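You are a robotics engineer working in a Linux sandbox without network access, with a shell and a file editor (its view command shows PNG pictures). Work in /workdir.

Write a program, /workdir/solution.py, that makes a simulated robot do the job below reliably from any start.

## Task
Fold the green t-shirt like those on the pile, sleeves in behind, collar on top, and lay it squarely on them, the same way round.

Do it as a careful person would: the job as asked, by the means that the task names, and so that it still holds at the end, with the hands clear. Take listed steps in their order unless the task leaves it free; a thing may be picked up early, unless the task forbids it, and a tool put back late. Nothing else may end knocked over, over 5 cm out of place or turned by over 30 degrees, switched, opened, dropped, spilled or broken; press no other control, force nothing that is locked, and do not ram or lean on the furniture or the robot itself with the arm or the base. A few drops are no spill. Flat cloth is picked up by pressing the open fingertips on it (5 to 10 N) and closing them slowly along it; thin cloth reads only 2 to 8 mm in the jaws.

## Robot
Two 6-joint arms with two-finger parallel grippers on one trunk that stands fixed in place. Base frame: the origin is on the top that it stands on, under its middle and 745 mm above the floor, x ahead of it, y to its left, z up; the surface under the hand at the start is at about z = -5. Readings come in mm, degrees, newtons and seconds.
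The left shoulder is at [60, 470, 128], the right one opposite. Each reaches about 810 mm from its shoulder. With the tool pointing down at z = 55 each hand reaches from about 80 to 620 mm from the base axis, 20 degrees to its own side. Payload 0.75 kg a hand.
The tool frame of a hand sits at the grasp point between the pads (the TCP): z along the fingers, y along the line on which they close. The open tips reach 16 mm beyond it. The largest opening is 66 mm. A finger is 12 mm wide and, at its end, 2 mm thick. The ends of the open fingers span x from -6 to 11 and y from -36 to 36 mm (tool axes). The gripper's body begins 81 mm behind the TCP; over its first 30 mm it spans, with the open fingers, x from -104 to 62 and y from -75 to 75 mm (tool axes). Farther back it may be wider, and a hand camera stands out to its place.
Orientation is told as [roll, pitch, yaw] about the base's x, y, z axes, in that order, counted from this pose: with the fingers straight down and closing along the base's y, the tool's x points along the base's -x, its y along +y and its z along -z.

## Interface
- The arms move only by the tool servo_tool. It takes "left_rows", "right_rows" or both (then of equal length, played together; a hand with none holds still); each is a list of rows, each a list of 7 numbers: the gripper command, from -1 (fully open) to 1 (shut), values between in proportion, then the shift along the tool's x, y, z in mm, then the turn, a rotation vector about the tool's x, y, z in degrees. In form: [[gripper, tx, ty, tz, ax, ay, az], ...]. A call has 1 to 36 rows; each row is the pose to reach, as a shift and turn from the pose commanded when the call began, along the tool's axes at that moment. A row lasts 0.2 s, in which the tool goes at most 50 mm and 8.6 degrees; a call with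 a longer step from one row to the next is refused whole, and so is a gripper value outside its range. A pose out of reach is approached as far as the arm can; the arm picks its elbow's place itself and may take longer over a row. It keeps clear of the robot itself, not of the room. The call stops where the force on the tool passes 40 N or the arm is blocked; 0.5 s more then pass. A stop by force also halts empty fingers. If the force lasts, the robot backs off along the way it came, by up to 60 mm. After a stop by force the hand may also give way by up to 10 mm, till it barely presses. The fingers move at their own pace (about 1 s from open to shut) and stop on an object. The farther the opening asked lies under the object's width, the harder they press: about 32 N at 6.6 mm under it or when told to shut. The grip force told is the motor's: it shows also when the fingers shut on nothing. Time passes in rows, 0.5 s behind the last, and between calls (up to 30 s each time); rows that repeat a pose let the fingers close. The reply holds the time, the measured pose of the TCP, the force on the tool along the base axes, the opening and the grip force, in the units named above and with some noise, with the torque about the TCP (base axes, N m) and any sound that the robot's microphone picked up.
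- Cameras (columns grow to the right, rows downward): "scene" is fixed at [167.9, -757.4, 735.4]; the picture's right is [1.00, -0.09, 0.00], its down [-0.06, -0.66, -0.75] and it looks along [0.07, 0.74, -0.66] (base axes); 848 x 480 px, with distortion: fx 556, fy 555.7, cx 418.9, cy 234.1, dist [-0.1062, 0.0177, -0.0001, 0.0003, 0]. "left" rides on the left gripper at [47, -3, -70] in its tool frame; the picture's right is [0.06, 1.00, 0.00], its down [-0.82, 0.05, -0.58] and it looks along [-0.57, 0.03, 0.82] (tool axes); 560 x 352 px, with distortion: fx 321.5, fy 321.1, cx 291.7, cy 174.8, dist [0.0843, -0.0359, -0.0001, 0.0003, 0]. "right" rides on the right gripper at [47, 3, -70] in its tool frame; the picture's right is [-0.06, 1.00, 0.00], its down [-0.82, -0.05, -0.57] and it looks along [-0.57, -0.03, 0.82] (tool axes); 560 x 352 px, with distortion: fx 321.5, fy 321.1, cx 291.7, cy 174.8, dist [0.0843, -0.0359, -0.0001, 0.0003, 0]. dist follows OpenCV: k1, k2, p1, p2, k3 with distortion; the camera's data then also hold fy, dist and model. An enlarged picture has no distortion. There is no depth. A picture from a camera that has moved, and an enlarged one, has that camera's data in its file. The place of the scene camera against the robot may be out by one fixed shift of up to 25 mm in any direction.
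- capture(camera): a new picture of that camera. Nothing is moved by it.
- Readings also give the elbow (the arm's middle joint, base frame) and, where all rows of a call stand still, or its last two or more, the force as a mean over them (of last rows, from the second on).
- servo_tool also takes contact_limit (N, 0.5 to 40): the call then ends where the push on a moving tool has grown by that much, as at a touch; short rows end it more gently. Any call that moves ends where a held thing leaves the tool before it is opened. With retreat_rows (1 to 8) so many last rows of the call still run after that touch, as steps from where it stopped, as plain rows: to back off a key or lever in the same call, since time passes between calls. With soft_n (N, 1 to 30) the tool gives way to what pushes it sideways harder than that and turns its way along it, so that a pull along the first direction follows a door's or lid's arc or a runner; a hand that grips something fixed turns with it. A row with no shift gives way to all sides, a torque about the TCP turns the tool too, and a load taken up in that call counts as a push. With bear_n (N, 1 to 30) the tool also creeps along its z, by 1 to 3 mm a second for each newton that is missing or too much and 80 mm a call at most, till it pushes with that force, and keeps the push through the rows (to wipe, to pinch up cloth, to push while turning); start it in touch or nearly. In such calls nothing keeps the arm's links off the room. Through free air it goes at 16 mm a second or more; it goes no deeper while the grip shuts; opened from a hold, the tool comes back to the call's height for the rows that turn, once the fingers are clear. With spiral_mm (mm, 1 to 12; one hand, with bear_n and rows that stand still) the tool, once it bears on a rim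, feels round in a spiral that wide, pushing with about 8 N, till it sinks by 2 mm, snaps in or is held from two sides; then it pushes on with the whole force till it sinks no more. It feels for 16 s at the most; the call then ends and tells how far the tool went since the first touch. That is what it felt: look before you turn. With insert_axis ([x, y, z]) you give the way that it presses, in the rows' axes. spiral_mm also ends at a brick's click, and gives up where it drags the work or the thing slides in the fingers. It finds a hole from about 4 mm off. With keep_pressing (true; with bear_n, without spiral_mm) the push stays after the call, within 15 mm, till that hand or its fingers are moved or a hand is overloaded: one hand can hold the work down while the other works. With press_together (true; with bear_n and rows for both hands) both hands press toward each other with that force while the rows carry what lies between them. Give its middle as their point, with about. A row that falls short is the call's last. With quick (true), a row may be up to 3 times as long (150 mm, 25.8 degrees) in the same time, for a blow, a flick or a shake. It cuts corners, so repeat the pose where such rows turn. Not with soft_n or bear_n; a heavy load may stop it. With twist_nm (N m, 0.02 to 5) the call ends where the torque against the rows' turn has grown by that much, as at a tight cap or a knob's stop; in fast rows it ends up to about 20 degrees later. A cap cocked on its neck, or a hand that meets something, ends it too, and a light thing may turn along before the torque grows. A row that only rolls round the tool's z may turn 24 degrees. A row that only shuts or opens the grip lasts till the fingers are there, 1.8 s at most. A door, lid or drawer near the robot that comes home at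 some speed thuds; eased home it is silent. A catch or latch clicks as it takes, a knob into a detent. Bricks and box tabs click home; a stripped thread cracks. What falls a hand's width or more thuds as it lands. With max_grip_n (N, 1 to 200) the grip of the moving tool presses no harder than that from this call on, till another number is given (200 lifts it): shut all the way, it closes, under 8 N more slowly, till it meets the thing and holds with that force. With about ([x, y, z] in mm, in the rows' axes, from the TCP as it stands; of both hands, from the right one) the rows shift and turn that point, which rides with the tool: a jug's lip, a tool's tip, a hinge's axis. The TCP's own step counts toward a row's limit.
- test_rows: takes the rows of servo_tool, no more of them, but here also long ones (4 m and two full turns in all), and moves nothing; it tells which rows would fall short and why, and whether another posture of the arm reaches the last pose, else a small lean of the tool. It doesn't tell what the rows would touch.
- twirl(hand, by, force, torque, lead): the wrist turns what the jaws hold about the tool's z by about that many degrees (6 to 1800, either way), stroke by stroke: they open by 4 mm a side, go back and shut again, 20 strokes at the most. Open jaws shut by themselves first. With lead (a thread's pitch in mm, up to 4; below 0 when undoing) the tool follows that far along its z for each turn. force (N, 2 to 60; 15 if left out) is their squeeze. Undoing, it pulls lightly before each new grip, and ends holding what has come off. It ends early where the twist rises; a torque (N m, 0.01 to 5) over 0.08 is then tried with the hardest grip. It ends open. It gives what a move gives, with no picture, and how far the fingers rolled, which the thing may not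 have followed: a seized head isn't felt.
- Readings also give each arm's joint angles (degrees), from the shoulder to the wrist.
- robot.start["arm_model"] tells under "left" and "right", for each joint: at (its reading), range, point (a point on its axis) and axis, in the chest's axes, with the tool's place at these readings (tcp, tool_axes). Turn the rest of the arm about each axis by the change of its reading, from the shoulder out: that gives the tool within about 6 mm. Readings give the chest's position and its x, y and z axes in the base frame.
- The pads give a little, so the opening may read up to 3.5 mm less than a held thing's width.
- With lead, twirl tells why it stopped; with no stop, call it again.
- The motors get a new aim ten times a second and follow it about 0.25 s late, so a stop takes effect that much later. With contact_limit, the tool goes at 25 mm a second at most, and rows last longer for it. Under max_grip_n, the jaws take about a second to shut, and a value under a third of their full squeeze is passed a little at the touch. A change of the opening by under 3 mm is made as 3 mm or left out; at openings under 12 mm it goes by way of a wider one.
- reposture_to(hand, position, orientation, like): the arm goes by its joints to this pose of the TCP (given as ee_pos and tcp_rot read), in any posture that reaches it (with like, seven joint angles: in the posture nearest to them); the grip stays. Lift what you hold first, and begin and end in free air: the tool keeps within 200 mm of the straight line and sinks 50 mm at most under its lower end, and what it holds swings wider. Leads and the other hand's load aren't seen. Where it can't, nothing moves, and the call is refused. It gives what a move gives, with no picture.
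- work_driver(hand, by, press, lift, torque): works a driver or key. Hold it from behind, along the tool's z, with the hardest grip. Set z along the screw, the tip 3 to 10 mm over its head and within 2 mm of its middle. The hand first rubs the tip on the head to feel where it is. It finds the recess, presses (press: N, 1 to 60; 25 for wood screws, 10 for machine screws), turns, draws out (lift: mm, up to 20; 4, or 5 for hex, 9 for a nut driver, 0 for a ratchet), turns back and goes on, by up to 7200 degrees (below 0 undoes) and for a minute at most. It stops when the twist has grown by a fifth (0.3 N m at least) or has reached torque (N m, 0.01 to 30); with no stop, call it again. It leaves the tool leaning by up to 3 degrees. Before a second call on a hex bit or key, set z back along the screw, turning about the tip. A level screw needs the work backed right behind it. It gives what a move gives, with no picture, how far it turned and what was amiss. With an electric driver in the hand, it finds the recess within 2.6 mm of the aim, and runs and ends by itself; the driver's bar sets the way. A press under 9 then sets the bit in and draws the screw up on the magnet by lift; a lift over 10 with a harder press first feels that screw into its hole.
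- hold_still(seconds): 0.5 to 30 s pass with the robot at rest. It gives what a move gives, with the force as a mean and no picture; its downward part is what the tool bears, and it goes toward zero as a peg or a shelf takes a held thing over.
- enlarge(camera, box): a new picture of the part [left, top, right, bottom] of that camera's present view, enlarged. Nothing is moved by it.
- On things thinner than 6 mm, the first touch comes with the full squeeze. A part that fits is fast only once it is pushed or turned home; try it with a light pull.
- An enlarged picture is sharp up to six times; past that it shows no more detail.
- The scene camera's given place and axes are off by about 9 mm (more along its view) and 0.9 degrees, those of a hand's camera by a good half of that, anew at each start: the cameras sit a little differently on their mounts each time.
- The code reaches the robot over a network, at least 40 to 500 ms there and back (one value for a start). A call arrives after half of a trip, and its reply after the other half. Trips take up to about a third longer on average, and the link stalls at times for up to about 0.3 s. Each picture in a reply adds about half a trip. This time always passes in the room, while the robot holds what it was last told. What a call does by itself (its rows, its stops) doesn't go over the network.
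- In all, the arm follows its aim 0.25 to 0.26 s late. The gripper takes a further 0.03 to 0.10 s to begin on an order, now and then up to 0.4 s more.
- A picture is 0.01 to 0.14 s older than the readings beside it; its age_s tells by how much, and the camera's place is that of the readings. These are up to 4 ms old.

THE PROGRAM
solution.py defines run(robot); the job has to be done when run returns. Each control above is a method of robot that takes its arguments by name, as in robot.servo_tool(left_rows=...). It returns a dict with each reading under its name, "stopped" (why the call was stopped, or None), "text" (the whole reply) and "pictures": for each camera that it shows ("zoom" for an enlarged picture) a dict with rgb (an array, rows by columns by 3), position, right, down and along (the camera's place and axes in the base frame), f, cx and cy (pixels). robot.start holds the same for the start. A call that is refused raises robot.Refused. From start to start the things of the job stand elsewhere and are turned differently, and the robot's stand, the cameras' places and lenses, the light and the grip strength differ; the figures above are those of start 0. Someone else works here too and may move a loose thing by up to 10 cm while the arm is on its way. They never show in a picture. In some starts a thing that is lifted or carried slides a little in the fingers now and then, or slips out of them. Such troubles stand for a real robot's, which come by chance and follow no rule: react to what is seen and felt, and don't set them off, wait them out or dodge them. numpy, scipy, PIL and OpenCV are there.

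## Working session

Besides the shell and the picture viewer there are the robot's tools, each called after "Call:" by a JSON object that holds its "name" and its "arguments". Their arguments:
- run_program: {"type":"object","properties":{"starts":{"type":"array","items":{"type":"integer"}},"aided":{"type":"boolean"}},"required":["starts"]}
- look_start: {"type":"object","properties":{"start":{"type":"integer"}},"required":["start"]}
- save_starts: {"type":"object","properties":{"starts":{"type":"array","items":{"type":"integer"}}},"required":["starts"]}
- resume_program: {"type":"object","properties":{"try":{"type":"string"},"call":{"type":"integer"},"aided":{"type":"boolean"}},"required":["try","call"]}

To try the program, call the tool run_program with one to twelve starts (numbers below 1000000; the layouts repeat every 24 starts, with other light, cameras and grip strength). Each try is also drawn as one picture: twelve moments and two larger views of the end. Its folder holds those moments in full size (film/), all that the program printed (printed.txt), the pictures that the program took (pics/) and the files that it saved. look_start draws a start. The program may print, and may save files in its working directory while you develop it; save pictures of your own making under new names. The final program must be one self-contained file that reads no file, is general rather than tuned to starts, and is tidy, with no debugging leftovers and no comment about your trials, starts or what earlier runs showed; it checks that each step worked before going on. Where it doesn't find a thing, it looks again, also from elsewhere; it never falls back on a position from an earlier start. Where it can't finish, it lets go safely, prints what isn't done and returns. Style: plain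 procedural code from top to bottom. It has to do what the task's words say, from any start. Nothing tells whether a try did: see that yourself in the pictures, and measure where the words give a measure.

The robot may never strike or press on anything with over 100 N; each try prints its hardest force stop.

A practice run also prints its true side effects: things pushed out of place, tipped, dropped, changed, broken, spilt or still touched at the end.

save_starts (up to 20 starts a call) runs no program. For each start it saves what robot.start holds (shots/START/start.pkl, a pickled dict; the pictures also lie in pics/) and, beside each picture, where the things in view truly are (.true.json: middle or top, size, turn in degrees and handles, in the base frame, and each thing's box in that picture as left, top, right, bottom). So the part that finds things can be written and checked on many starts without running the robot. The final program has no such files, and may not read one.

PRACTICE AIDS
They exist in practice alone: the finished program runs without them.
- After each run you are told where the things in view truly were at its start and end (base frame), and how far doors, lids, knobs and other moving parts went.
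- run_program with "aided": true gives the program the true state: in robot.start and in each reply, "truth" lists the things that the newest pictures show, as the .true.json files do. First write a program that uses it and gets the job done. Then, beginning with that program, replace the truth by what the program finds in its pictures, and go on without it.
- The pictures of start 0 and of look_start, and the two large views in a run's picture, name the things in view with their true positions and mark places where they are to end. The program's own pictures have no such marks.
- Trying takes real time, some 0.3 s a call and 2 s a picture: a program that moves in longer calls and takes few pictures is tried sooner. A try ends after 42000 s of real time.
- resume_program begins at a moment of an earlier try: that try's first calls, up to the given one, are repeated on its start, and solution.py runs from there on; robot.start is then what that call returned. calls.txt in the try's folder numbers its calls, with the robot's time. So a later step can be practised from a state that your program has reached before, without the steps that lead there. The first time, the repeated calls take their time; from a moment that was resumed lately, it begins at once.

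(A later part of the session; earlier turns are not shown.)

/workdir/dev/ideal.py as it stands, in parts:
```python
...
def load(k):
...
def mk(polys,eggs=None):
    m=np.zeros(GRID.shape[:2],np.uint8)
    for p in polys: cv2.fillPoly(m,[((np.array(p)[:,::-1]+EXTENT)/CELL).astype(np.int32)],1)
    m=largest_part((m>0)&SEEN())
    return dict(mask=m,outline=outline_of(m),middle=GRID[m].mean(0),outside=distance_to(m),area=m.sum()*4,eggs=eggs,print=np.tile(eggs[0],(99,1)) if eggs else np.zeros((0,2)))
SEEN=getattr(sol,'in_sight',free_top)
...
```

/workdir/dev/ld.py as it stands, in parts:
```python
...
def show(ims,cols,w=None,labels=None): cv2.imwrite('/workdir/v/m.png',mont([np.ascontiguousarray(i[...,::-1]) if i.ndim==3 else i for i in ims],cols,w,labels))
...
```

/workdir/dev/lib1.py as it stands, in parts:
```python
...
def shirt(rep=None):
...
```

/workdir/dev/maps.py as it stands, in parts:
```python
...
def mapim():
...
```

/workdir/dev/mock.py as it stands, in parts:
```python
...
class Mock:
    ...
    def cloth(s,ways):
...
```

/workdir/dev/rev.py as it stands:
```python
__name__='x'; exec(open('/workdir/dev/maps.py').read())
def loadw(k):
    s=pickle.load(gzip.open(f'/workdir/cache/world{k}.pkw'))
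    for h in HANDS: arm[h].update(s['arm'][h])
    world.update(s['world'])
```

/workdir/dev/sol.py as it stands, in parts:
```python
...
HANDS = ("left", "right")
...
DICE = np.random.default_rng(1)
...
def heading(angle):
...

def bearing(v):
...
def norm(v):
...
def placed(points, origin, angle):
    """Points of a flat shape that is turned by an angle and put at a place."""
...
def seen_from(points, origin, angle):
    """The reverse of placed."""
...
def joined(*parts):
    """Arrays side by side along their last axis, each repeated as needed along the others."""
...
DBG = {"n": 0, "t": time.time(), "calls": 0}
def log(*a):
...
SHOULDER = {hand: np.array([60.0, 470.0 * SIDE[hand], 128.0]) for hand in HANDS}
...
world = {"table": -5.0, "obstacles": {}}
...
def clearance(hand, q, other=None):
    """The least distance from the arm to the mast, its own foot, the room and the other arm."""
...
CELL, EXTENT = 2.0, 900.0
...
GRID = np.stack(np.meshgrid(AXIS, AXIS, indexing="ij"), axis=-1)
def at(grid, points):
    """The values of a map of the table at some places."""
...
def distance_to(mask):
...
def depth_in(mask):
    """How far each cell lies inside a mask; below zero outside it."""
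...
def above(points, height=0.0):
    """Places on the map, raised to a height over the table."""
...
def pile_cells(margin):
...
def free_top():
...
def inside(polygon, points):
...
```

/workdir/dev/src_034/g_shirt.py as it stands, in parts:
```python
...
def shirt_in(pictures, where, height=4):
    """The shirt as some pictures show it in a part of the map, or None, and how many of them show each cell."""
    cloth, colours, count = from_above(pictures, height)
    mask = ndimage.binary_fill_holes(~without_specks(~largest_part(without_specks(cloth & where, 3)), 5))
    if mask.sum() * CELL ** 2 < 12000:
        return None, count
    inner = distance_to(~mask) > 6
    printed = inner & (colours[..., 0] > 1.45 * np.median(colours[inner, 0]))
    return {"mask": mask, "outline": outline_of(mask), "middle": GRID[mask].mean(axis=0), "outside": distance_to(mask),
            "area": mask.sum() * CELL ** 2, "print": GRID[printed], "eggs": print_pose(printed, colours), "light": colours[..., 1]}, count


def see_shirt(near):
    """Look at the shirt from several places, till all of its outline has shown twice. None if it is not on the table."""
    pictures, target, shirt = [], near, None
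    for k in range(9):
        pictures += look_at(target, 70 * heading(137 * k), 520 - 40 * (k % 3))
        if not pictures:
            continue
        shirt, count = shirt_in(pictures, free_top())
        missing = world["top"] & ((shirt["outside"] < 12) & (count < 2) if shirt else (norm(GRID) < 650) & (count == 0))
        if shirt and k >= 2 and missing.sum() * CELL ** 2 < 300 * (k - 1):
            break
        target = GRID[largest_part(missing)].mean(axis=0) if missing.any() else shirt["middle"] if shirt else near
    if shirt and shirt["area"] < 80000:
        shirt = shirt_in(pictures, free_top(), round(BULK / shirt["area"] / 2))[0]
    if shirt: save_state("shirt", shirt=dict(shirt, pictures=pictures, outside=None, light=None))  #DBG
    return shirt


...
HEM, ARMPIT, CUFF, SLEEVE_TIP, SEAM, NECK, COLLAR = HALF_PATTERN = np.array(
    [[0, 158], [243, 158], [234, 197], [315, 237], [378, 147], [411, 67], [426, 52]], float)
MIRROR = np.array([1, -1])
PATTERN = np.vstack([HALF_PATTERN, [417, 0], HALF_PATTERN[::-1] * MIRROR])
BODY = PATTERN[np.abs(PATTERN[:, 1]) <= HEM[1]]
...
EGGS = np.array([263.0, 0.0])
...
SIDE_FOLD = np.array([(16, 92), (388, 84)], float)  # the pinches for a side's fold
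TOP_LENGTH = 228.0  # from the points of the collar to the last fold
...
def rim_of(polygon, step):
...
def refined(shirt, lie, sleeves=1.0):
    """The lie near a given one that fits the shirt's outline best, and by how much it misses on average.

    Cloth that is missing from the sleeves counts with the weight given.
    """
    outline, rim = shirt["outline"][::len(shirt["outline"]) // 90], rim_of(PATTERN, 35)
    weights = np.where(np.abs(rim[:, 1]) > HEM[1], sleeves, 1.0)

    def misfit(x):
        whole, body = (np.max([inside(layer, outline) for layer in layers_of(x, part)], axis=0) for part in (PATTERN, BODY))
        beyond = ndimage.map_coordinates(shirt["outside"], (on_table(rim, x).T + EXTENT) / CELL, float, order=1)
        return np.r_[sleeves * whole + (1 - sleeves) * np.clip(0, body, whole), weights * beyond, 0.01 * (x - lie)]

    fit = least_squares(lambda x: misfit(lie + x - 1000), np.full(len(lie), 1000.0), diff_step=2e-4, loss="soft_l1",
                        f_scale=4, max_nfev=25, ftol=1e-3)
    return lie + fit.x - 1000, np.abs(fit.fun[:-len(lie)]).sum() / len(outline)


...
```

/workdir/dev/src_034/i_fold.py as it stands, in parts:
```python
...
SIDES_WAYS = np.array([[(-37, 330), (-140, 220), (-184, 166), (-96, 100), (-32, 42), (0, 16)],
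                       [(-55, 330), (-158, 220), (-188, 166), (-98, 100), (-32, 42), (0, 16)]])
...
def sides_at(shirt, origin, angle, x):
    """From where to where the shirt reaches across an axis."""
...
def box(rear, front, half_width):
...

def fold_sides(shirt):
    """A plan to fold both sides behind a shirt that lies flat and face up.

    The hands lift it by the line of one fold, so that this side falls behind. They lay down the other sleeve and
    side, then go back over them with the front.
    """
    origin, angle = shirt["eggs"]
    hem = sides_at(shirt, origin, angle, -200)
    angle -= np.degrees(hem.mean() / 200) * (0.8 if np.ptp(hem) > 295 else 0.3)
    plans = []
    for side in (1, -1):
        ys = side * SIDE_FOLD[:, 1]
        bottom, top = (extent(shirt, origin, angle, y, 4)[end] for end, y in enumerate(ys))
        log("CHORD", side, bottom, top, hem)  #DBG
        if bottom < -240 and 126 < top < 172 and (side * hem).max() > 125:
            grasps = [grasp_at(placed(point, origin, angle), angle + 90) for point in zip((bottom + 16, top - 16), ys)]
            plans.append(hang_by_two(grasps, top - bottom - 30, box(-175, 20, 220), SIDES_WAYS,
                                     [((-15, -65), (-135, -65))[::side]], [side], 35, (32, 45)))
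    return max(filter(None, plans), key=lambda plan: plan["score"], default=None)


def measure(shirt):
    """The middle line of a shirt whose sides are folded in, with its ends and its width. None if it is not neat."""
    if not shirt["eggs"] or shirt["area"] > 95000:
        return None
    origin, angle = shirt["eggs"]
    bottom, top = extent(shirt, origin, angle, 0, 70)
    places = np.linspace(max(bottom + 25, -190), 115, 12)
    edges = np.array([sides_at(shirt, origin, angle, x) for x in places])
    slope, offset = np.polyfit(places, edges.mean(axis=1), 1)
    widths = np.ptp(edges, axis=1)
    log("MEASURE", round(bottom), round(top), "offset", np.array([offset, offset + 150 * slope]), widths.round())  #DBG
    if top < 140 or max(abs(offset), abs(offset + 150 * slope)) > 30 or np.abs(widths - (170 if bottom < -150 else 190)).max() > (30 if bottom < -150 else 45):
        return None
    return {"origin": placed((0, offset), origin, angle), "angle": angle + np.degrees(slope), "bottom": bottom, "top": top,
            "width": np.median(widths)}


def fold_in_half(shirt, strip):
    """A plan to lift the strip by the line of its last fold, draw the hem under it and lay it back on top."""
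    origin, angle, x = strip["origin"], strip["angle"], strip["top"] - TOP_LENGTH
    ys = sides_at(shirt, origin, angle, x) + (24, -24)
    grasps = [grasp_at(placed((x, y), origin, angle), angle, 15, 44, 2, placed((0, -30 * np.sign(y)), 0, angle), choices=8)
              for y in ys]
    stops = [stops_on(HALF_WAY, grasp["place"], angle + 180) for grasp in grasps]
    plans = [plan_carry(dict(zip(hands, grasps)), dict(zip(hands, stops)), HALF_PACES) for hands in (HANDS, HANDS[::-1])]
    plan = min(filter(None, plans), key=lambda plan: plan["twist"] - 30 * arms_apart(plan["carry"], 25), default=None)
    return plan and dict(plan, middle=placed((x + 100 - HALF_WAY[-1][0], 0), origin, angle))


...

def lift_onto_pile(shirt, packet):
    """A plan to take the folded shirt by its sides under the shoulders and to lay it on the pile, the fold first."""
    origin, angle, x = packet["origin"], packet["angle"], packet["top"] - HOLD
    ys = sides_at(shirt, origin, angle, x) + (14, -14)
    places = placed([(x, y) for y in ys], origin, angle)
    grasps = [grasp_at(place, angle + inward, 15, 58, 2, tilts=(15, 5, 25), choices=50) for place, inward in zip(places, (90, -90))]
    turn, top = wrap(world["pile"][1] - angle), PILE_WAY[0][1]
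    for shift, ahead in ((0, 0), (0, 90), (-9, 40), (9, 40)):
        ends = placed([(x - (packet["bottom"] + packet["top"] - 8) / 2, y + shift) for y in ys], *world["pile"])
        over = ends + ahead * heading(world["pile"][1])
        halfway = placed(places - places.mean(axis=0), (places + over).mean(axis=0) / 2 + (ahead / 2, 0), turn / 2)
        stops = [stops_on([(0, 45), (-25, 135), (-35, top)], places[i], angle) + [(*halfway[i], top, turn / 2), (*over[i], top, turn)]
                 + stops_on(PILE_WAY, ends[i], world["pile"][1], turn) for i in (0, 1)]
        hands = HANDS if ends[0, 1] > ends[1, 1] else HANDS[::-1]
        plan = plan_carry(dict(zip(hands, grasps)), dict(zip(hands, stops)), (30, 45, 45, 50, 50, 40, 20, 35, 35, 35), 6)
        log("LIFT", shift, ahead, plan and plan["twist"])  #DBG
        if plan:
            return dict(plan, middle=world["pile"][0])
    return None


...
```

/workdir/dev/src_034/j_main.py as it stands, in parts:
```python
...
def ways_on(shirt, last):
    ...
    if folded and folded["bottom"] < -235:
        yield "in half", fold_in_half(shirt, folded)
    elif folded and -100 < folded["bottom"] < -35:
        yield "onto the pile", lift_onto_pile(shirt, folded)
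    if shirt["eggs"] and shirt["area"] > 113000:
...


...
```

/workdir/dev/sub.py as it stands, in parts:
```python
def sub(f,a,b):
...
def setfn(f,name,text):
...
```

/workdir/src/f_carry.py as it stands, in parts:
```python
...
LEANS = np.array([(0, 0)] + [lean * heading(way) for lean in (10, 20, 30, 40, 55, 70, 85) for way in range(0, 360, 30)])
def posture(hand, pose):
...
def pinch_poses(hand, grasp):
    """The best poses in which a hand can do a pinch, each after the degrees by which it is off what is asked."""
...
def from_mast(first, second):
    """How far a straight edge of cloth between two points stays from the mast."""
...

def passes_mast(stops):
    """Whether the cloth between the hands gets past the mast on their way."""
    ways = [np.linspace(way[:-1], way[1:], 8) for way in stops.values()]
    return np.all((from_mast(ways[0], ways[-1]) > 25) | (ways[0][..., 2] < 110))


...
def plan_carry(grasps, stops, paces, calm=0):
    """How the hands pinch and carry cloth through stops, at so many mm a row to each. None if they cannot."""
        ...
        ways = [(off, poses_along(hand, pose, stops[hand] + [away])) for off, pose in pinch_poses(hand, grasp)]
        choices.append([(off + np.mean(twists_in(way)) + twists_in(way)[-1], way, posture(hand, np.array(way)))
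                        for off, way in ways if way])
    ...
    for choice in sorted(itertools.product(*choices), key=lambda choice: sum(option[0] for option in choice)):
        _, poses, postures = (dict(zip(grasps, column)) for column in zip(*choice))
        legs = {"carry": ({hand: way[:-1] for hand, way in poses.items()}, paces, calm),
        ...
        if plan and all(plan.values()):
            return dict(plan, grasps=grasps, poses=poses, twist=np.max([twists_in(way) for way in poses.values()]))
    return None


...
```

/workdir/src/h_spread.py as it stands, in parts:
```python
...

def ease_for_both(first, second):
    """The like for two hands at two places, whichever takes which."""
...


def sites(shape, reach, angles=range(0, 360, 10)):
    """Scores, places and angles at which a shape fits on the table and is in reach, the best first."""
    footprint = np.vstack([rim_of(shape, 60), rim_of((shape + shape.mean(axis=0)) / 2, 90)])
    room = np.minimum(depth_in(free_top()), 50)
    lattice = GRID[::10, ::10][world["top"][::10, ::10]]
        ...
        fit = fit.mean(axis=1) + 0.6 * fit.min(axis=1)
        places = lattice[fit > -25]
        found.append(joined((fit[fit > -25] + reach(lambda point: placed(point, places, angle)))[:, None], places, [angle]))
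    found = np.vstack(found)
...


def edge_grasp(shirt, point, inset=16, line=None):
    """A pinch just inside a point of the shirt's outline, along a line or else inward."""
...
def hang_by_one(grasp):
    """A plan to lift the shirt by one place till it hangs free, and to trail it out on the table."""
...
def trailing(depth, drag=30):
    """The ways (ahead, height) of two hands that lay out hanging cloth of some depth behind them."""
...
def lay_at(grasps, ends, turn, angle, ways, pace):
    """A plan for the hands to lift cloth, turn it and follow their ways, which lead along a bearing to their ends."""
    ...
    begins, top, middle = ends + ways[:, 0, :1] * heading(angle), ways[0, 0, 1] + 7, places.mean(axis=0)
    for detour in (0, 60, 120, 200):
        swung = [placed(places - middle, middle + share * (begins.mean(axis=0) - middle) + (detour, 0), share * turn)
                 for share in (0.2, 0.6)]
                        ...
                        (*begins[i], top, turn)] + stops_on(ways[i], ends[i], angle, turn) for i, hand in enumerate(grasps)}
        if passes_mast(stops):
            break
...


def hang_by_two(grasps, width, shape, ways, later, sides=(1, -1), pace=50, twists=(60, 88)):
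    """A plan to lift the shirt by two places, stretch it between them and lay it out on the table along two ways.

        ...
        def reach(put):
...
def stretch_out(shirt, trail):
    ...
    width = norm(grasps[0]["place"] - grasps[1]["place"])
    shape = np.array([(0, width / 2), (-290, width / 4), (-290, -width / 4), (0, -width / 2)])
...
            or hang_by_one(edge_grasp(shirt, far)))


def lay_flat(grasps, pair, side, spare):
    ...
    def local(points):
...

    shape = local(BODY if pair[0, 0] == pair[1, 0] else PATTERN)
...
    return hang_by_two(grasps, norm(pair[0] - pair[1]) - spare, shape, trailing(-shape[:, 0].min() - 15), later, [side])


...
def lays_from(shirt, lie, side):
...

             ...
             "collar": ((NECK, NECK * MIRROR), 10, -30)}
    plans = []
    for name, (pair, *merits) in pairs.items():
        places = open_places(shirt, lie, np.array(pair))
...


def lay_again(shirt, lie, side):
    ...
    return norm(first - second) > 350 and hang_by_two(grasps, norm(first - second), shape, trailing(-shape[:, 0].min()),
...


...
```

View /workdir/v/m.png

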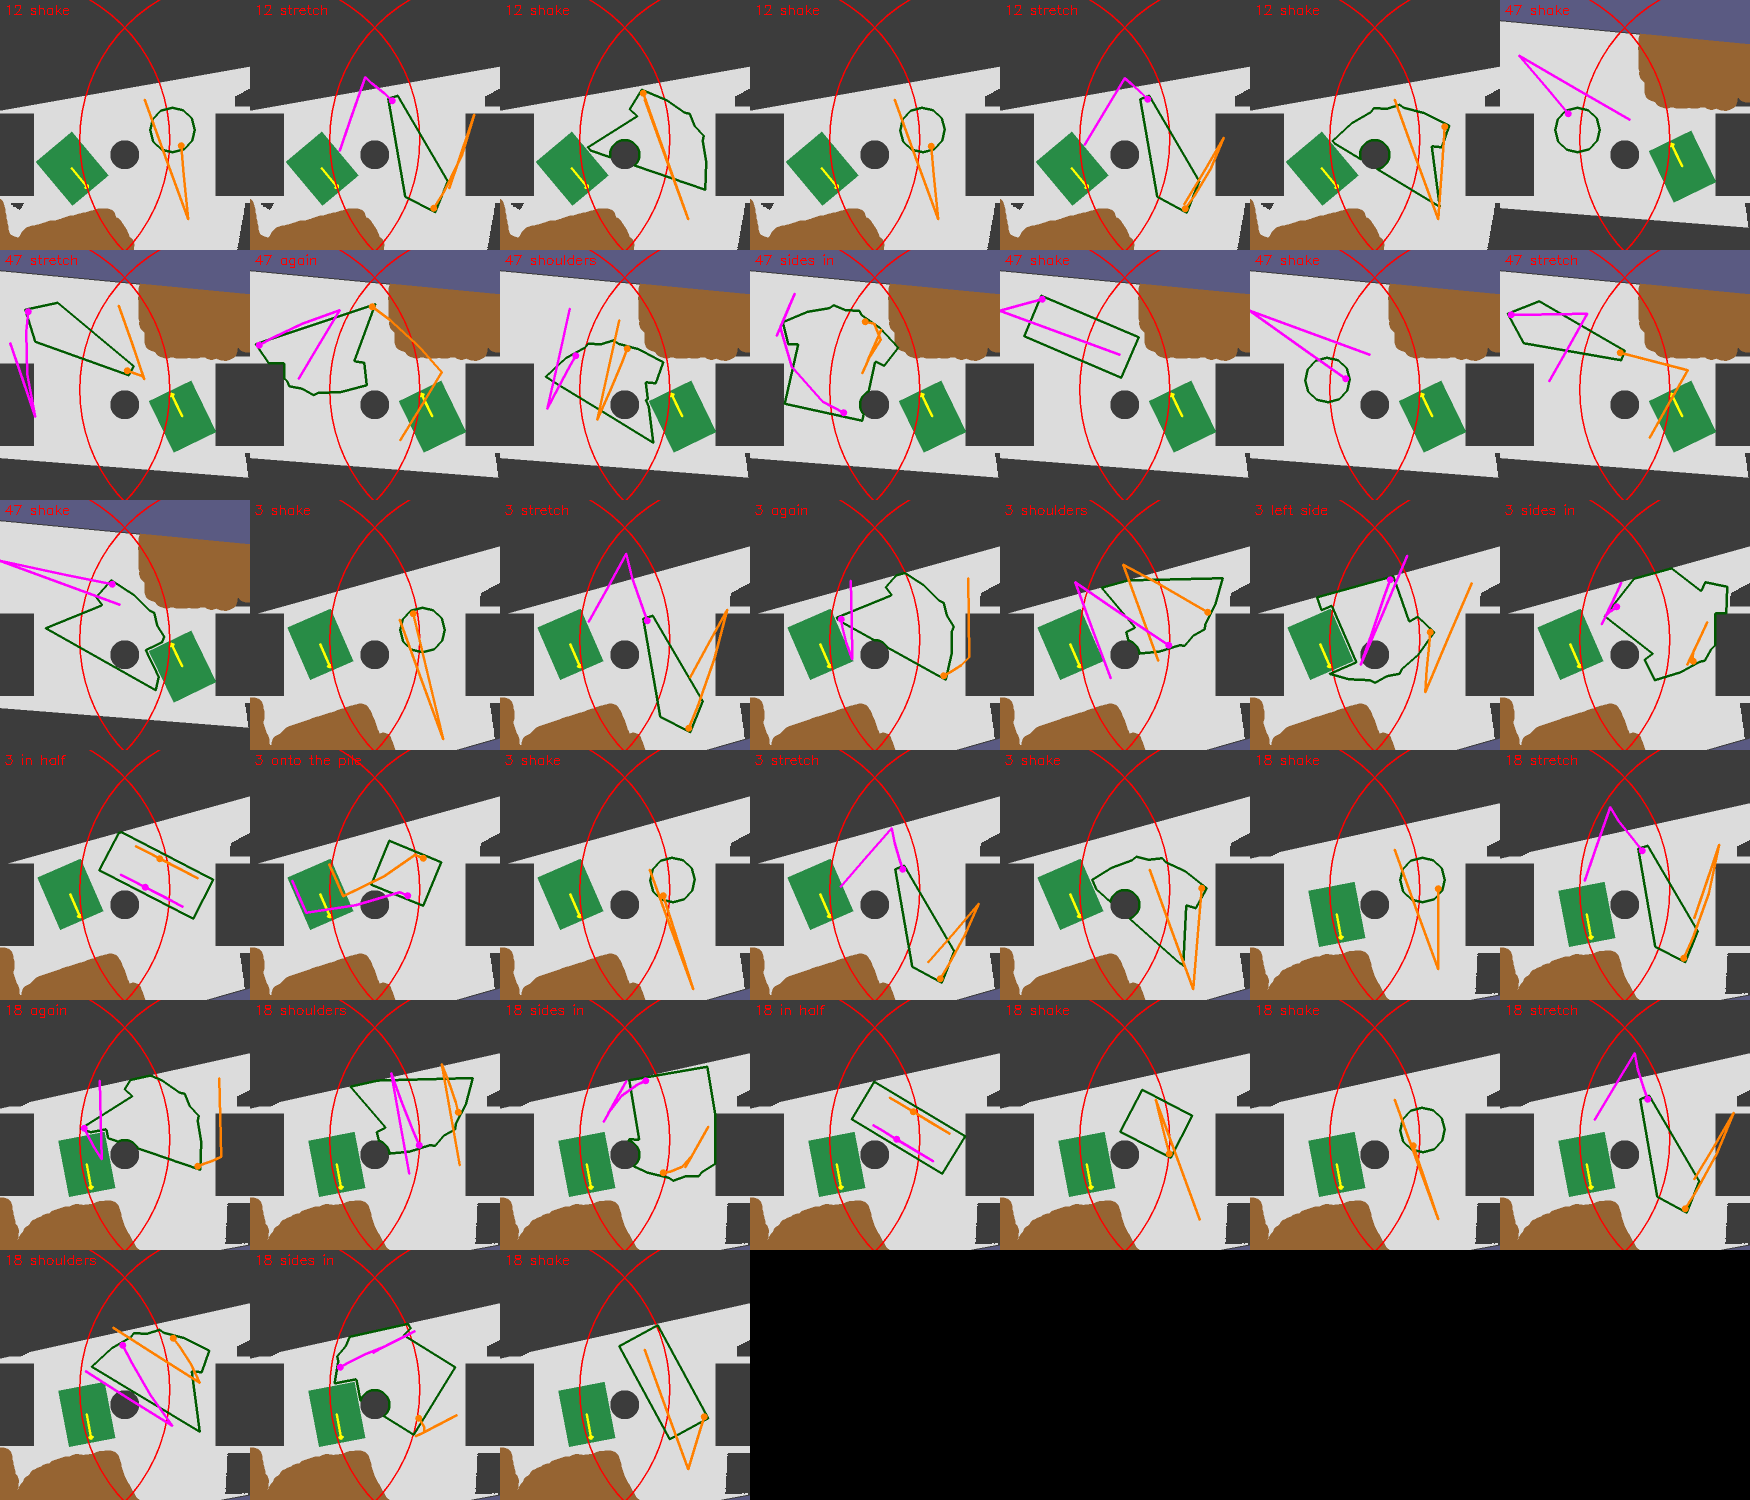

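```bash
cd /workdir && export OMP_NUM_THREADS=1; python3 - <<'E'
exec(open('dev/sub.py').read())
H,F,I='src/h_spread.py','src/f_carry.py','src/i_fold.py'
sub(F,'np.all((from_mast(ways[0], ways[-1]) > 25) | (ways[0][..., 2] < 110))','np.all(from_mast(ways[0], ways[-1]) > np.minimum(ways[0][..., 2] / 6, 25))')
sub(H,'np.minimum(depth_in(free_top()), 50)','np.minimum(depth_in(world["top"]), 3 * depth_in(~pile_cells(8))).clip(None, 50)')
sub(H,'''        places = lattice[fit > -25]
        found.append(joined((fit[fit > -25] + reach(lambda point: placed(point, places, angle)))[:, None], places, [angle]))''',
'''        fit -= np.maximum(inside(shape.astype(np.float32), seen_from(0, lattice, angle)) + 65, 0) ** 2 / 40
        places = lattice[fit > -40]
        found.append(joined((fit[fit > -40] + reach(lambda point: placed(point, places, angle)))[:, None], places, [angle]))''')
sub(H,'np.array([(0, width / 2), (-290, width / 4), (-290, -width / 4), (0, -width / 2)])','np.array([(0, 0.52), (-150, 0.42), (-290, 0.22), (-290, -0.22), (-150, -0.42), (0, -0.52)]) * (1, width)')
E
dev/build.sh; time WHY=1 python3 dev/ideal.py 12,47,3,18 "(1,2)" v | cut -c1-400
```

```text
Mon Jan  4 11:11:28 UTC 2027
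12 shake(55,0,2s) stretch2(55,-9,1s) shake(55,0,3s) FAILED {'lpinch': 8, 'l3': 23, 'lleg': 30, 'all': 86, 'mast': 270, 'l5': 3, 'l2': 9, 'rleg': 5, 'l7': 1, 'l6': 4} OPTION shoulders -1 None OPTION left side -1 None OPTION collar -1 None OPTION shoulders 1 None OPTION left side 1 None OPTION collar 1 None
12 shake(55,0,0s) stretch2(55,-18,0s) shake(55,0,0s) FAILED {}
47 shake(40,0,2s) stretch2(20,8,2s) again(70,-92,3s) shoulders(70,-5,2s) sides(40,59,0s) shake(40,0,0s) FAILED {'rpinch': 2, 'all': 2, 'lleg': 1}
47 shake(85,0,0s) stretch2(30,38,1s) shoulders(55,-2,7s) sides(20,68,0s) shake(55,0,2s) FAILED {'rpinch': 2, 'all': 102, 'rleg': 13, 'r2': 185, 'r4': 74, 'r1': 16, 'r3': 12, 'lleg': 1}
3 shake(55,0,2s) stretch2(55,13,2s) again(0,-43,3s) shoulders(40,-47,2s) sides(20,22,1s) in(55,0,0s) onto(30,0,1s)
3 shake(55,0,0s) stretch2(40,23,1s) shoulders(85,-65,2s) sides(20,32,0s) in(30,0,0s) onto(30,0,2s)
18 shake(55,0,2s) stretch2(55,28,1s) again(0,-49,2s) shoulders(55,-17,1s) sides(20,25,1s) in(40,0,0s) shake(55,0,0s) FAILED {'mast': 4, 'all': 4}
18 shake(55,0,0s) stretch2(30,41,0s) shoulders(85,-73,2s) sides(40,28,0s) in(30,0,0s) shake(40,0,0s) FAILED {'mast': 4, 'all': 4, 'rleg': 2}
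real	0m57.250s
user	0m56.135s
sys	0m0.914s
```

View /workdir/v/m.png

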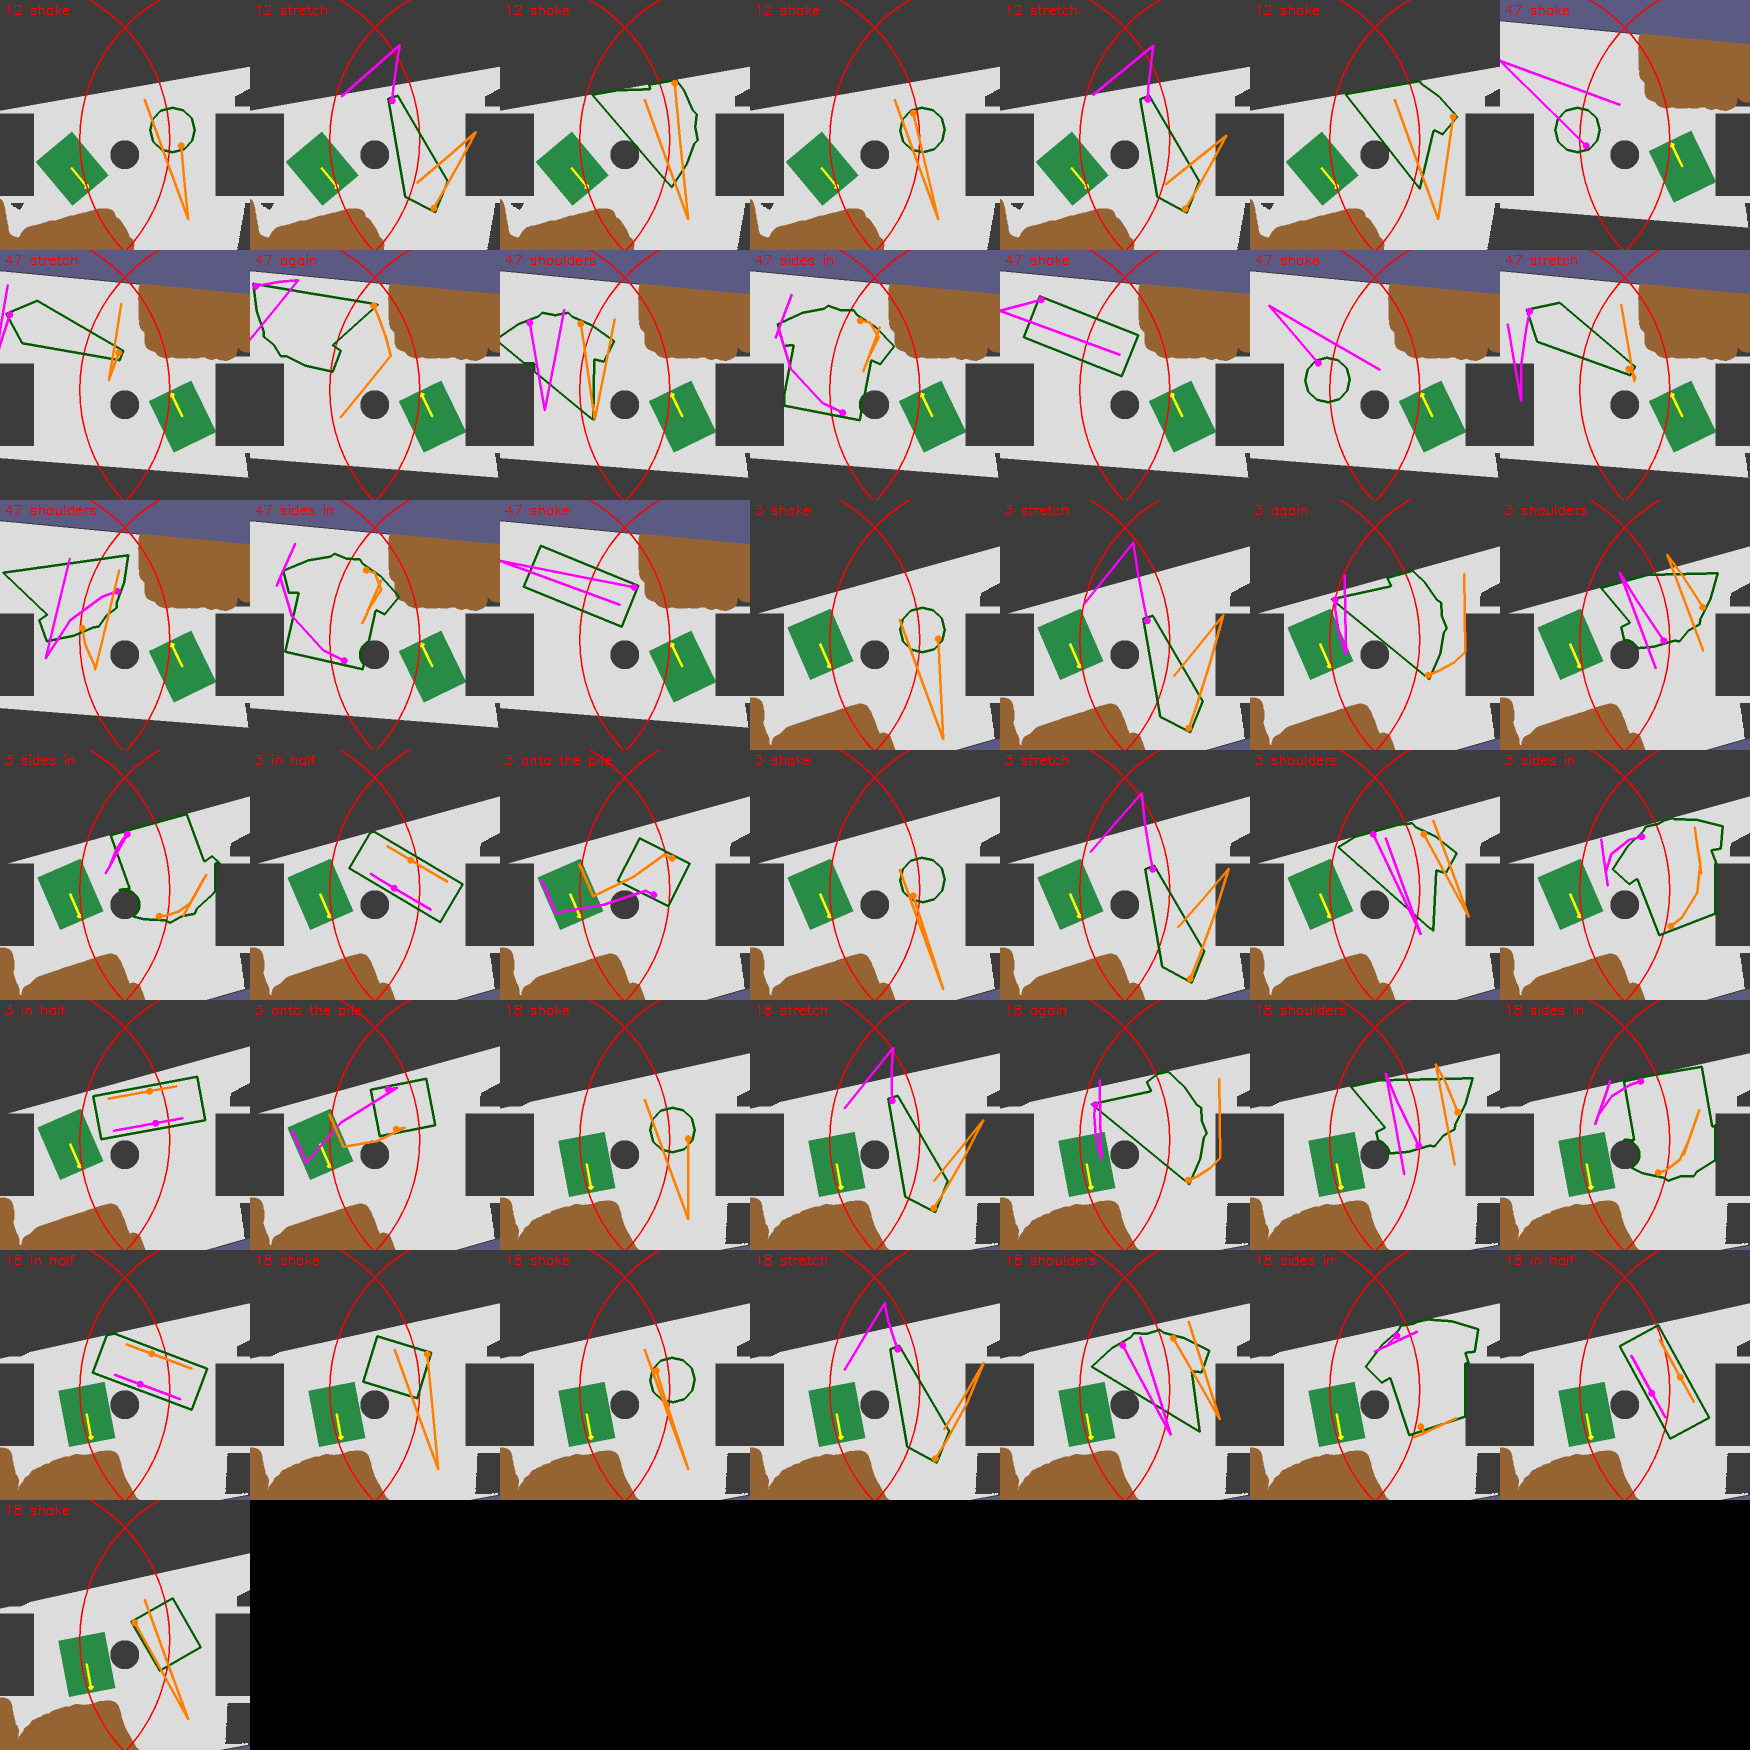

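```bash
cd /workdir && export OMP_NUM_THREADS=1; python3 - <<'E'
exec(open('dev/sub.py').read())
H,F,I,J,G='src/h_spread.py','src/f_carry.py','src/i_fold.py','src/j_main.py','src/g_shirt.py'
setfn(F,'passes_mast','''
def passes_mast(stops, level=np.inf):
    """Whether the cloth between the hands, or what hangs from it down to some level, gets past the mast on their way."""
    ways = [np.minimum(np.linspace(way[:-1], way[1:], 8), (np.inf, np.inf, level, 0)) for way in stops.values()]
    return np.all(from_mast(ways[0], ways[-1]) > np.minimum(ways[0][..., 2] / 5, 25))
''')
sub(H,'''    for detour in (0, 60, 120, 200):''','''    for level, detour in itertools.product((100, np.inf), (0, 60, 120, 200)):''')
sub(H,'if passes_mast(stops):','if passes_mast(stops, level):')
setfn(H,'ease','''
def ease_map(hand, height, line):
    """How far a hand has to lean to get to each place of a coarse map: across a line for a pinch, or any way without one."""
    leans = LEANS[:None if height else 49:3] if line is None else np.outer((0, 20, -20, 30, -30, 40, -40), heading(line + 90))
    poses = joined(GRID[::10, ::10], [height + 5])
    need = np.full(poses.shape[:2], 100.0)
    for lean, flip in itertools.product(leans, (0, 180)):
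        todo = (need == 100) & (norm(poses - SHOULDER[hand]) < 850)
        clear = clearance(hand, posture(hand, joined(poses[todo], [(line or 0) + flip], lean))) > 8
        need[todo] = np.where(clear, norm(lean) * (0.6 if height else 1.3), 100)
    return ndimage.gaussian_filter(-need ** 2 / 100, 1)


def ease(hand, points, height=0, line=None):
    """Zero where a hand gets with its fingers upright, and down to -100 the more it has to lean to get there."""
    key = hand, 140 * round(height / 140), None if line is None else round(line / 15) % 12 * 15
    if key not in world:
        world[key] = ease_map(*key)
    return ndimage.map_coordinates(world[key], (points.T + EXTENT) / (10 * CELL), order=1, cval=-100)
''')
setfn(H,'ease_for_both','''
def ease_for_both(first, second, square=False):
    """The like for two hands at two places, whichever takes which. They may have to pinch square to the line between them."""
    line = bearing(first[0] - second[0]) + 90 if square else None
    return np.max([ease("left", left, 0, line) + ease("right", right, 0, line) - 0.2 * np.maximum(0, 40 + right[:, 1] - left[:, 1])
                   for left, right in ((first, second), (second, first))], axis=0)
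''')
sub(H,'''        places = lattice[fit > -40]
        found.append(joined((fit[fit > -40] + reach(lambda point: placed(point, places, angle)))[:, None], places, [angle]))''',
'''        fits = fit >= min(-40, fit.max())
        score = fit[fits] + reach(lambda point: placed(point, lattice[fits], angle))
        found.append(joined(score[:, None], lattice[fits], [angle]))''')
setfn(H,'hang_by_two','''
def hang_by_two(grasps, width, shape, ways, later, sides=(1, -1), pace=50, flaw=lambda plan: max(plan["twist"] - 55, 0)):
    """A plan to lift the shirt by two places, stretch it between them and lay it out on the table along two ways.

    The shape that it takes lies behind the grasps (x below zero), which end at y = +-width / 2; a side of -1 mirrors it.
    Later tells the ease of the next pinch, given a function that puts points of the shape where they come to lie.
    A plan's flaw is taken off its score.
    """
    options, ends = [], np.array([(0, width / 2), (0, -width / 2)])
    for hands, side in itertools.product((HANDS, HANDS[::-1]), sides):
        def reach(put):
            backs = [put(side * end + (way[:, 0].min(), 0)) for end, way in zip(ends, ways)]
            now = sum(ease(hand, put(side * end)) + ease(hand, back, ways[0, 0, 1]) for hand, end, back in zip(hands, ends, backs))
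            low, high = (from_mast(*(above(back, height) for back in backs)) for height in (100, ways[0, 0, 1]))
            return now + np.minimum(low - 60, 0) / 3 - 200 * (high < 25) + 2 * later(lambda point: put(np.multiply(point, (1, side))))

        if all(pinch_poses(hand, grasp) for hand, grasp in zip(hands, grasps)):
            across = bearing(grasps[0]["place"] - grasps[1]["place"]) - 90 * side
            found = itertools.islice(sites(shape * [1, side], reach, across + np.arange(-160, 161, 10)), 100)
            options += [(score + DICE.uniform(0, 4), origin, angle, angle - across, hands, side) for score, origin, angle in found]
    best, bar = None, -110
    for score, origin, angle, turn, hands, side in sorted(options, reverse=True):
        plan = score > bar and lay_at(dict(zip(hands, grasps)), placed(side * ends, origin, angle), turn, angle, ways, pace)
        if plan:
            plan.update(middle=origin + shape[:, 0].mean() * heading(angle), score=score - flaw(plan))
            if plan["score"] > bar:
                best, bar = plan, plan["score"] + 8
    return best
''')
sub(H,'''    return (width > 410 and hang_by_two(grasps, width, shape, trailing(280), [((-200, 100), (-200, -100))])
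            or hang_by_one(edge_grasp(shirt, far)))''','''
    def shoulders(put):
        return sum(ease_for_both(put((-150, 190 * side)), put((-270, 30 * side))) for side in (1, -1)) / 3

    return width > 410 and hang_by_two(grasps, width, shape, trailing(280), shoulders) or hang_by_one(edge_grasp(shirt, far))''')
sub(H,'''    shape = local(BODY if pair[0, 0] == pair[1, 0] else PATTERN)
    later = local([SIDE_FOLD, SIDE_FOLD * MIRROR])
''','''    def later(put):
        return np.max([ease_for_both(*map(put, local(SIDE_FOLD * (1, side))), True) for side in (1, -1)], axis=0)

    shape = local(BODY if pair[0, 0] == pair[1, 0] else PATTERN)
''')
sub(H,'[shoulders], [side])','lambda put: ease_for_both(*map(put, shoulders)), [side])')
sub(I,'''            plans.append(hang_by_two(grasps, top - bottom - 30, box(-175, 20, 220), SIDES_WAYS,
                                     [((-15, -65), (-135, -65))[::side]], [side], 35, (32, 45)))
''','''            plans.append(hang_by_two(grasps, top - bottom - 30, box(-175, 20, 220), SIDES_WAYS, later, [side], 35, flaw))
''')
sub(I,'''    plans = []
    for side in (1, -1):''','''
    def later(put):
        return sum(ease_for_both(put((-15, y)), put((-145, y)), True) for y in (-60, 60)) / 4

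    def flaw(plan):
        strip = moved_by(plan, origin, angle)
        half = plan["twist"] < 45 and fold_in_half(ideal(*strip, -EGGS[0]))
        onto = half and lift_onto_pile(ideal(*moved_by(half, *strip), COLLAR[0] - EGGS[0] - TOP_LENGTH))
        return sum(max(step["twist"] - 25, 0) + step["off"] / 4 for step in (plan, half, onto)) if onto else np.inf

    plans = []
    for side in (1, -1):''')
sub(I,'''def fold_sides(shirt):''','''def ideal(origin, angle, bottom):
    """The measures of a shirt whose sides are folded in just as they should be."""
    return {"origin": origin, "angle": angle, "bottom": bottom, "top": COLLAR[0] - EGGS[0], "sides": lambda x: np.array([-88, 88])}


def moved_by(plan, origin, angle):
    """Where a plan for two hands takes a place and a bearing on the cloth."""
    poses = np.mean(list(plan["poses"].values()), axis=0)
    turn = poses[-1, 3] - poses[0, 3]
    return placed(origin - poses[0, :2], poses[-1, :2], turn), angle + turn


def fold_sides(shirt):''')
sub(I,'''    return {"origin": placed((0, offset), origin, angle), "angle": angle + np.degrees(slope), "bottom": bottom, "top": top,
            "width": np.median(widths)}''','''    origin, angle = placed((0, offset), origin, angle), angle + np.degrees(slope)
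    return {"origin": origin, "angle": angle, "bottom": bottom, "top": top, "sides": lambda x: sides_at(shirt, origin, angle, x)}''')
sub(I,'def fold_in_half(shirt, strip)','def fold_in_half(strip)'); sub(I,'sides_at(shirt, origin, angle, x) + (24, -24)','strip["sides"](x) + (24, -24)')
sub(I,'def lift_onto_pile(shirt, packet)','def lift_onto_pile(packet)'); sub(I,'sides_at(shirt, origin, angle, x) + (14, -14)','packet["sides"](x) + (14, -14)')
sub(I,'plan["twist"] - 30 * arms_apart','plan["twist"] + plan["off"] / 2 - 30 * arms_apart')
sub(J,'fold_in_half(shirt, folded)','fold_in_half(folded)'); sub(J,'lift_onto_pile(shirt, folded)','lift_onto_pile(folded)')
sub(I,'for shift, ahead in ((0, 0), (0, 90), (-9, 40), (9, 40)):','for shift, (ahead, detour) in itertools.product((0, -9, 9), ((-120, 0), (0, 0), (-120, 80), (90, 45), (0, 120))):')
sub(I,'(ahead / 2, 0)','(detour, 0)')
sub(I,'''        plan = plan_carry(dict(zip(hands, grasps)), dict(zip(hands, stops)), (30, 45, 45, 50, 50, 40, 20, 35, 35, 35), 6)
        log("LIFT", shift, ahead, plan and plan["twist"])  #DBG
''','''        stops = dict(zip(hands, stops))
        plan = passes_mast(stops, 100) and plan_carry(dict(zip(hands, grasps)), stops, (30, 45, 45, 50, 50, 40, 20, 35, 35, 35), 6)
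''')
sub(F,'''way, posture(hand, np.array(way)))''','''off, way, posture(hand, np.array(way)))''')
sub(F,'_, poses, postures =','_, offs, poses, postures =')
sub(F,'''return dict(plan, grasps=grasps, poses=poses, twist''','''return dict(plan, grasps=grasps, poses=poses, off=sum(offs.values()),
                        twist''')
sub(G,'''    outline, rim = shirt["outline"][::len(shirt["outline"]) // 90], rim_of(PATTERN, 35)
    weights = np.where(np.abs(rim[:, 1]) > HEM[1], sleeves, 1.0)
''','''    outline, rim = shirt["outline"][::len(shirt["outline"]) // 90], rim_of(PATTERN, 35)
    outline, outside = outline[at(shirt["room"], outline) > 6], np.minimum(shirt["outside"], shirt["room"] + shirt["outside"] / 8)
    weights = np.where(np.abs(rim[:, 1]) > HEM[1], sleeves, 1.0)
''')
sub(G,'map_coordinates(shirt["outside"],','map_coordinates(outside,')
sub(G,'''    Cloth that is missing from the sleeves counts with the weight given.
''','''    Cloth that is missing from the sleeves counts with the weight given, and cloth beyond the bare table very little.
''')
sub(G,'''"light": colours[..., 1]}, count''','''"light": colours[..., 1],
            "room": distance_to(~where)}, count''')
sub(G,'outside=None, light=None','outside=None, light=None, room=None')
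sub('dev/ideal.py','outside=distance_to(m),','outside=distance_to(m),room=distance_to(~SEEN()),')
E
dev/build.sh; time python3 dev/ideal.py 12,47,3,18,15,44 "range(4)" | cut -c1-300
```

```text
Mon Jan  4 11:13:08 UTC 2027
Still running in the background as job /tmp/bash_jobs.1000/72118efbe7fb (pid 11995).
```

```bash
cd /workdir; pkill -f ideal.py; sleep 1; cat /tmp/bash_jobs.1000/72118efbe7fb/stdout
```

```text
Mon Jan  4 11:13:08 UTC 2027
12 shake(55,0,1s) stretch2(55,-80,1s) shake(55,0,0s) FAILED {'lpinch': 4} OPTION right side -1 None OPTION right side 1 None
12 shake(55,0,0s) stretch2(30,-50,0s) again(0,-92,4s) shake(20,0,3s) FAILED {'lpinch': 5, 'l': 89, 'all': 50, 'arms': 33, 'mast': 30, 'r': 3} OPTION shoulders 1 None OPTION collar 1 None OPTION shoulders -1 None OPTION collar -1 None
12 shake(55,0,0s) stretch2(20,-52,0s) shake(55,0,0s) FAILED {'lpinch': 2} OPTION right side 1 None OPTION right side -1 None
12 shake(55,0,0s) stretch2(40,-79,1s) again(10,-28,0s) shake(55,0,2s) FAILED {'r': 34, 'l': 96, 'all': 34, 'arms': 6} OPTION collar 1 None OPTION collar -1 None
3 shake(55,0,1s) stretch2(10,-12,1s) again(20,-39,4s) shake(70,0,1s) FAILED {'l': 95, 'all': 31}
3 shake(55,0,0s) stretch2(10,-11,0s) again(20,-41,1s) shake(70,0,0s) FAILED {'l': 95, 'all': 31}
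3 shake(55,0,0s) stretch2(10,-11,0s) again(40,-13,3s) shake(55,0,3s) FAILED {'lpinch': 10, 'l': 131, 'all': 46, 'r': 19, 'arms': 23, 'mast': 4, 'rpinch': 1} OPTION shoulders 1 None OPTION left side 1 None OPTION collar 1 None OPTION shoulders -1 None OPTION left side -1 None OPTION collar -1 None
3 shake(55,0,0s) stretch2(10,-13,0s) shoulders(55,-43,1s) sides(10,-27,7s) in(40,0,0s) onto(30,0,1s)
15 shake(55,0,1s) stretch2(30,-47,1s) again(0,-33,5s) shake(40,0,4s) FAILED {'l': 184, 'all': 73, 'mast': 83, 'r': 18, 'arms': 11, 'lpinch': 3} OPTION shoulders 1 None OPTION left side 1 None OPTION collar 1 None
15 shake(55,0,0s) stretch2(10,-49,0s) again(10,-51,1s) shake(55,0,0s) FAILED {'r': 1}
15 shake(55,0,0s) stretch2(30,-47,0s) again(55,35,2s) shake(55,0,2s) FAILED {'mast': 217, 'all': 60, 'l': 93, 'r': 15, 'lpinch': 3, 'arms': 18} OPTION shoulders 1 None OPTION right side 1 None OPTION collar 1 None
15 shake(55,0,0s) stretch2(10,-57,0s) again(20,-25,4s) shake(55,0,4s) FAILED {'l': 202, 'all': 81, 'mast': 112, 'r': 14, 'arms': 11, 'lpinch': 3} OPTION shoulders 1 None OPTION left side 1 None OPTION collar 1 None
47 shake(40,0,1s) stretch2(30,-51,1s) again(40,-8,8s) shoulders(55,-37,1s) sides(40,-45,37s) in(20,0,0s) onto(70,0,1s)
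47 shake(40,0,0s) stretch2(30,-55,1s) left(40,-24,2s) sides(40,-10,40s) in(10,0,0s) onto(70,0,1s)
47 shake(40,0,0s) stretch2(30,-54,1s) shoulders(55,-97,5s) sides(30,-35,12s) in(30,0,0s) onto(40,0,0s)
47 shake(40,0,0s) stretch2(30,-53,1s) left(55,-76,1s) sides(40,-8,4s) in(10,0,0s) onto(70,0,1s)
18 shake(55,0,1s) stretch2(10,-13,1s) again(10,-24,4s) shoulders(55,-76,4s) shake(55,0,4s) FAILED {'lpinch': 8, 'l': 196, 'all': 73, 'r': 29, 'arms': 42, 'mast': 9} OPTION shoulders -1 None OPTION hem -1 None OPTION left side -1 None OPTION right side -1 None OPTION collar -1 None OPTION shoulders 1
18 shake(55,0,0s) stretch2(10,-17,0s) again(55,45,3s) shake(55,0,2s) FAILED {'l': 47, 'all': 19, 'mast': 1, 'r': 4, 'lpinch': 3, 'arms': 24} OPTION shoulders 1 None OPTION right side 1 None OPTION collar 1 None
18 shake(55,0,0s) stretch2(10,-16,0s) again(0,-18,3s) shake(55,0,3s) FAILED {'l': 113, 'all': 42, 'r': 11, 'arms': 21, 'lpinch': 2, 'mast': 4} OPTION shoulders 1 None OPTION left side 1 None OPTION collar 1 None
18 shake(55,0,0s) stretch2(10,-16,0s) shoulders(40,-80,1s) shake(55,0,316s) FAILED {'lpinch': 74, 'arms': 1317, 'all': 500, 'r': 17016, 'mast': 389, 'l': 522} CHORD 1 -263.20822473162127 142.48016372704728 [-157.6  159.5] CHORD -1 -261.66093424314914 142.41594152921988 [-157.6  159.5] OPTION shoulde
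```

```bash
cd /workdir && export OMP_NUM_THREADS=1; timeout 100 python3 dev/ideal.py 12,3,15 "(0,3)" v >/dev/null; cp v/m.png v/a.png; python3 - <<'E'
exec(open('/workdir/dev/ideal.py').read())
load(12); ims=[];lab=[]
for h,H,l in [('left',0,None),('left',0,0),('left',0,90),('left',420,None),('right',0,None),('right',0,90),('right',420,None)]:
    im,px=mapim(); e=ease(h,GRID.reshape(-1,2),H,l).reshape(900,900)[::-1,::-1]; im=(im*0.4+0.6*cv2.applyColorMap(np.uint8(255+e*2.55),cv2.COLORMAP_JET)).astype(np.uint8)
    ims.append(im[140:640,200:700]); lab.append(f'{h} {H} {l}')
show(ims,7,250,lab); cv2.imwrite('v/m.png',np.vstack([cv2.imread('v/a.png'),cv2.imread('v/m.png')]))
E
```

```text
(no output)
```

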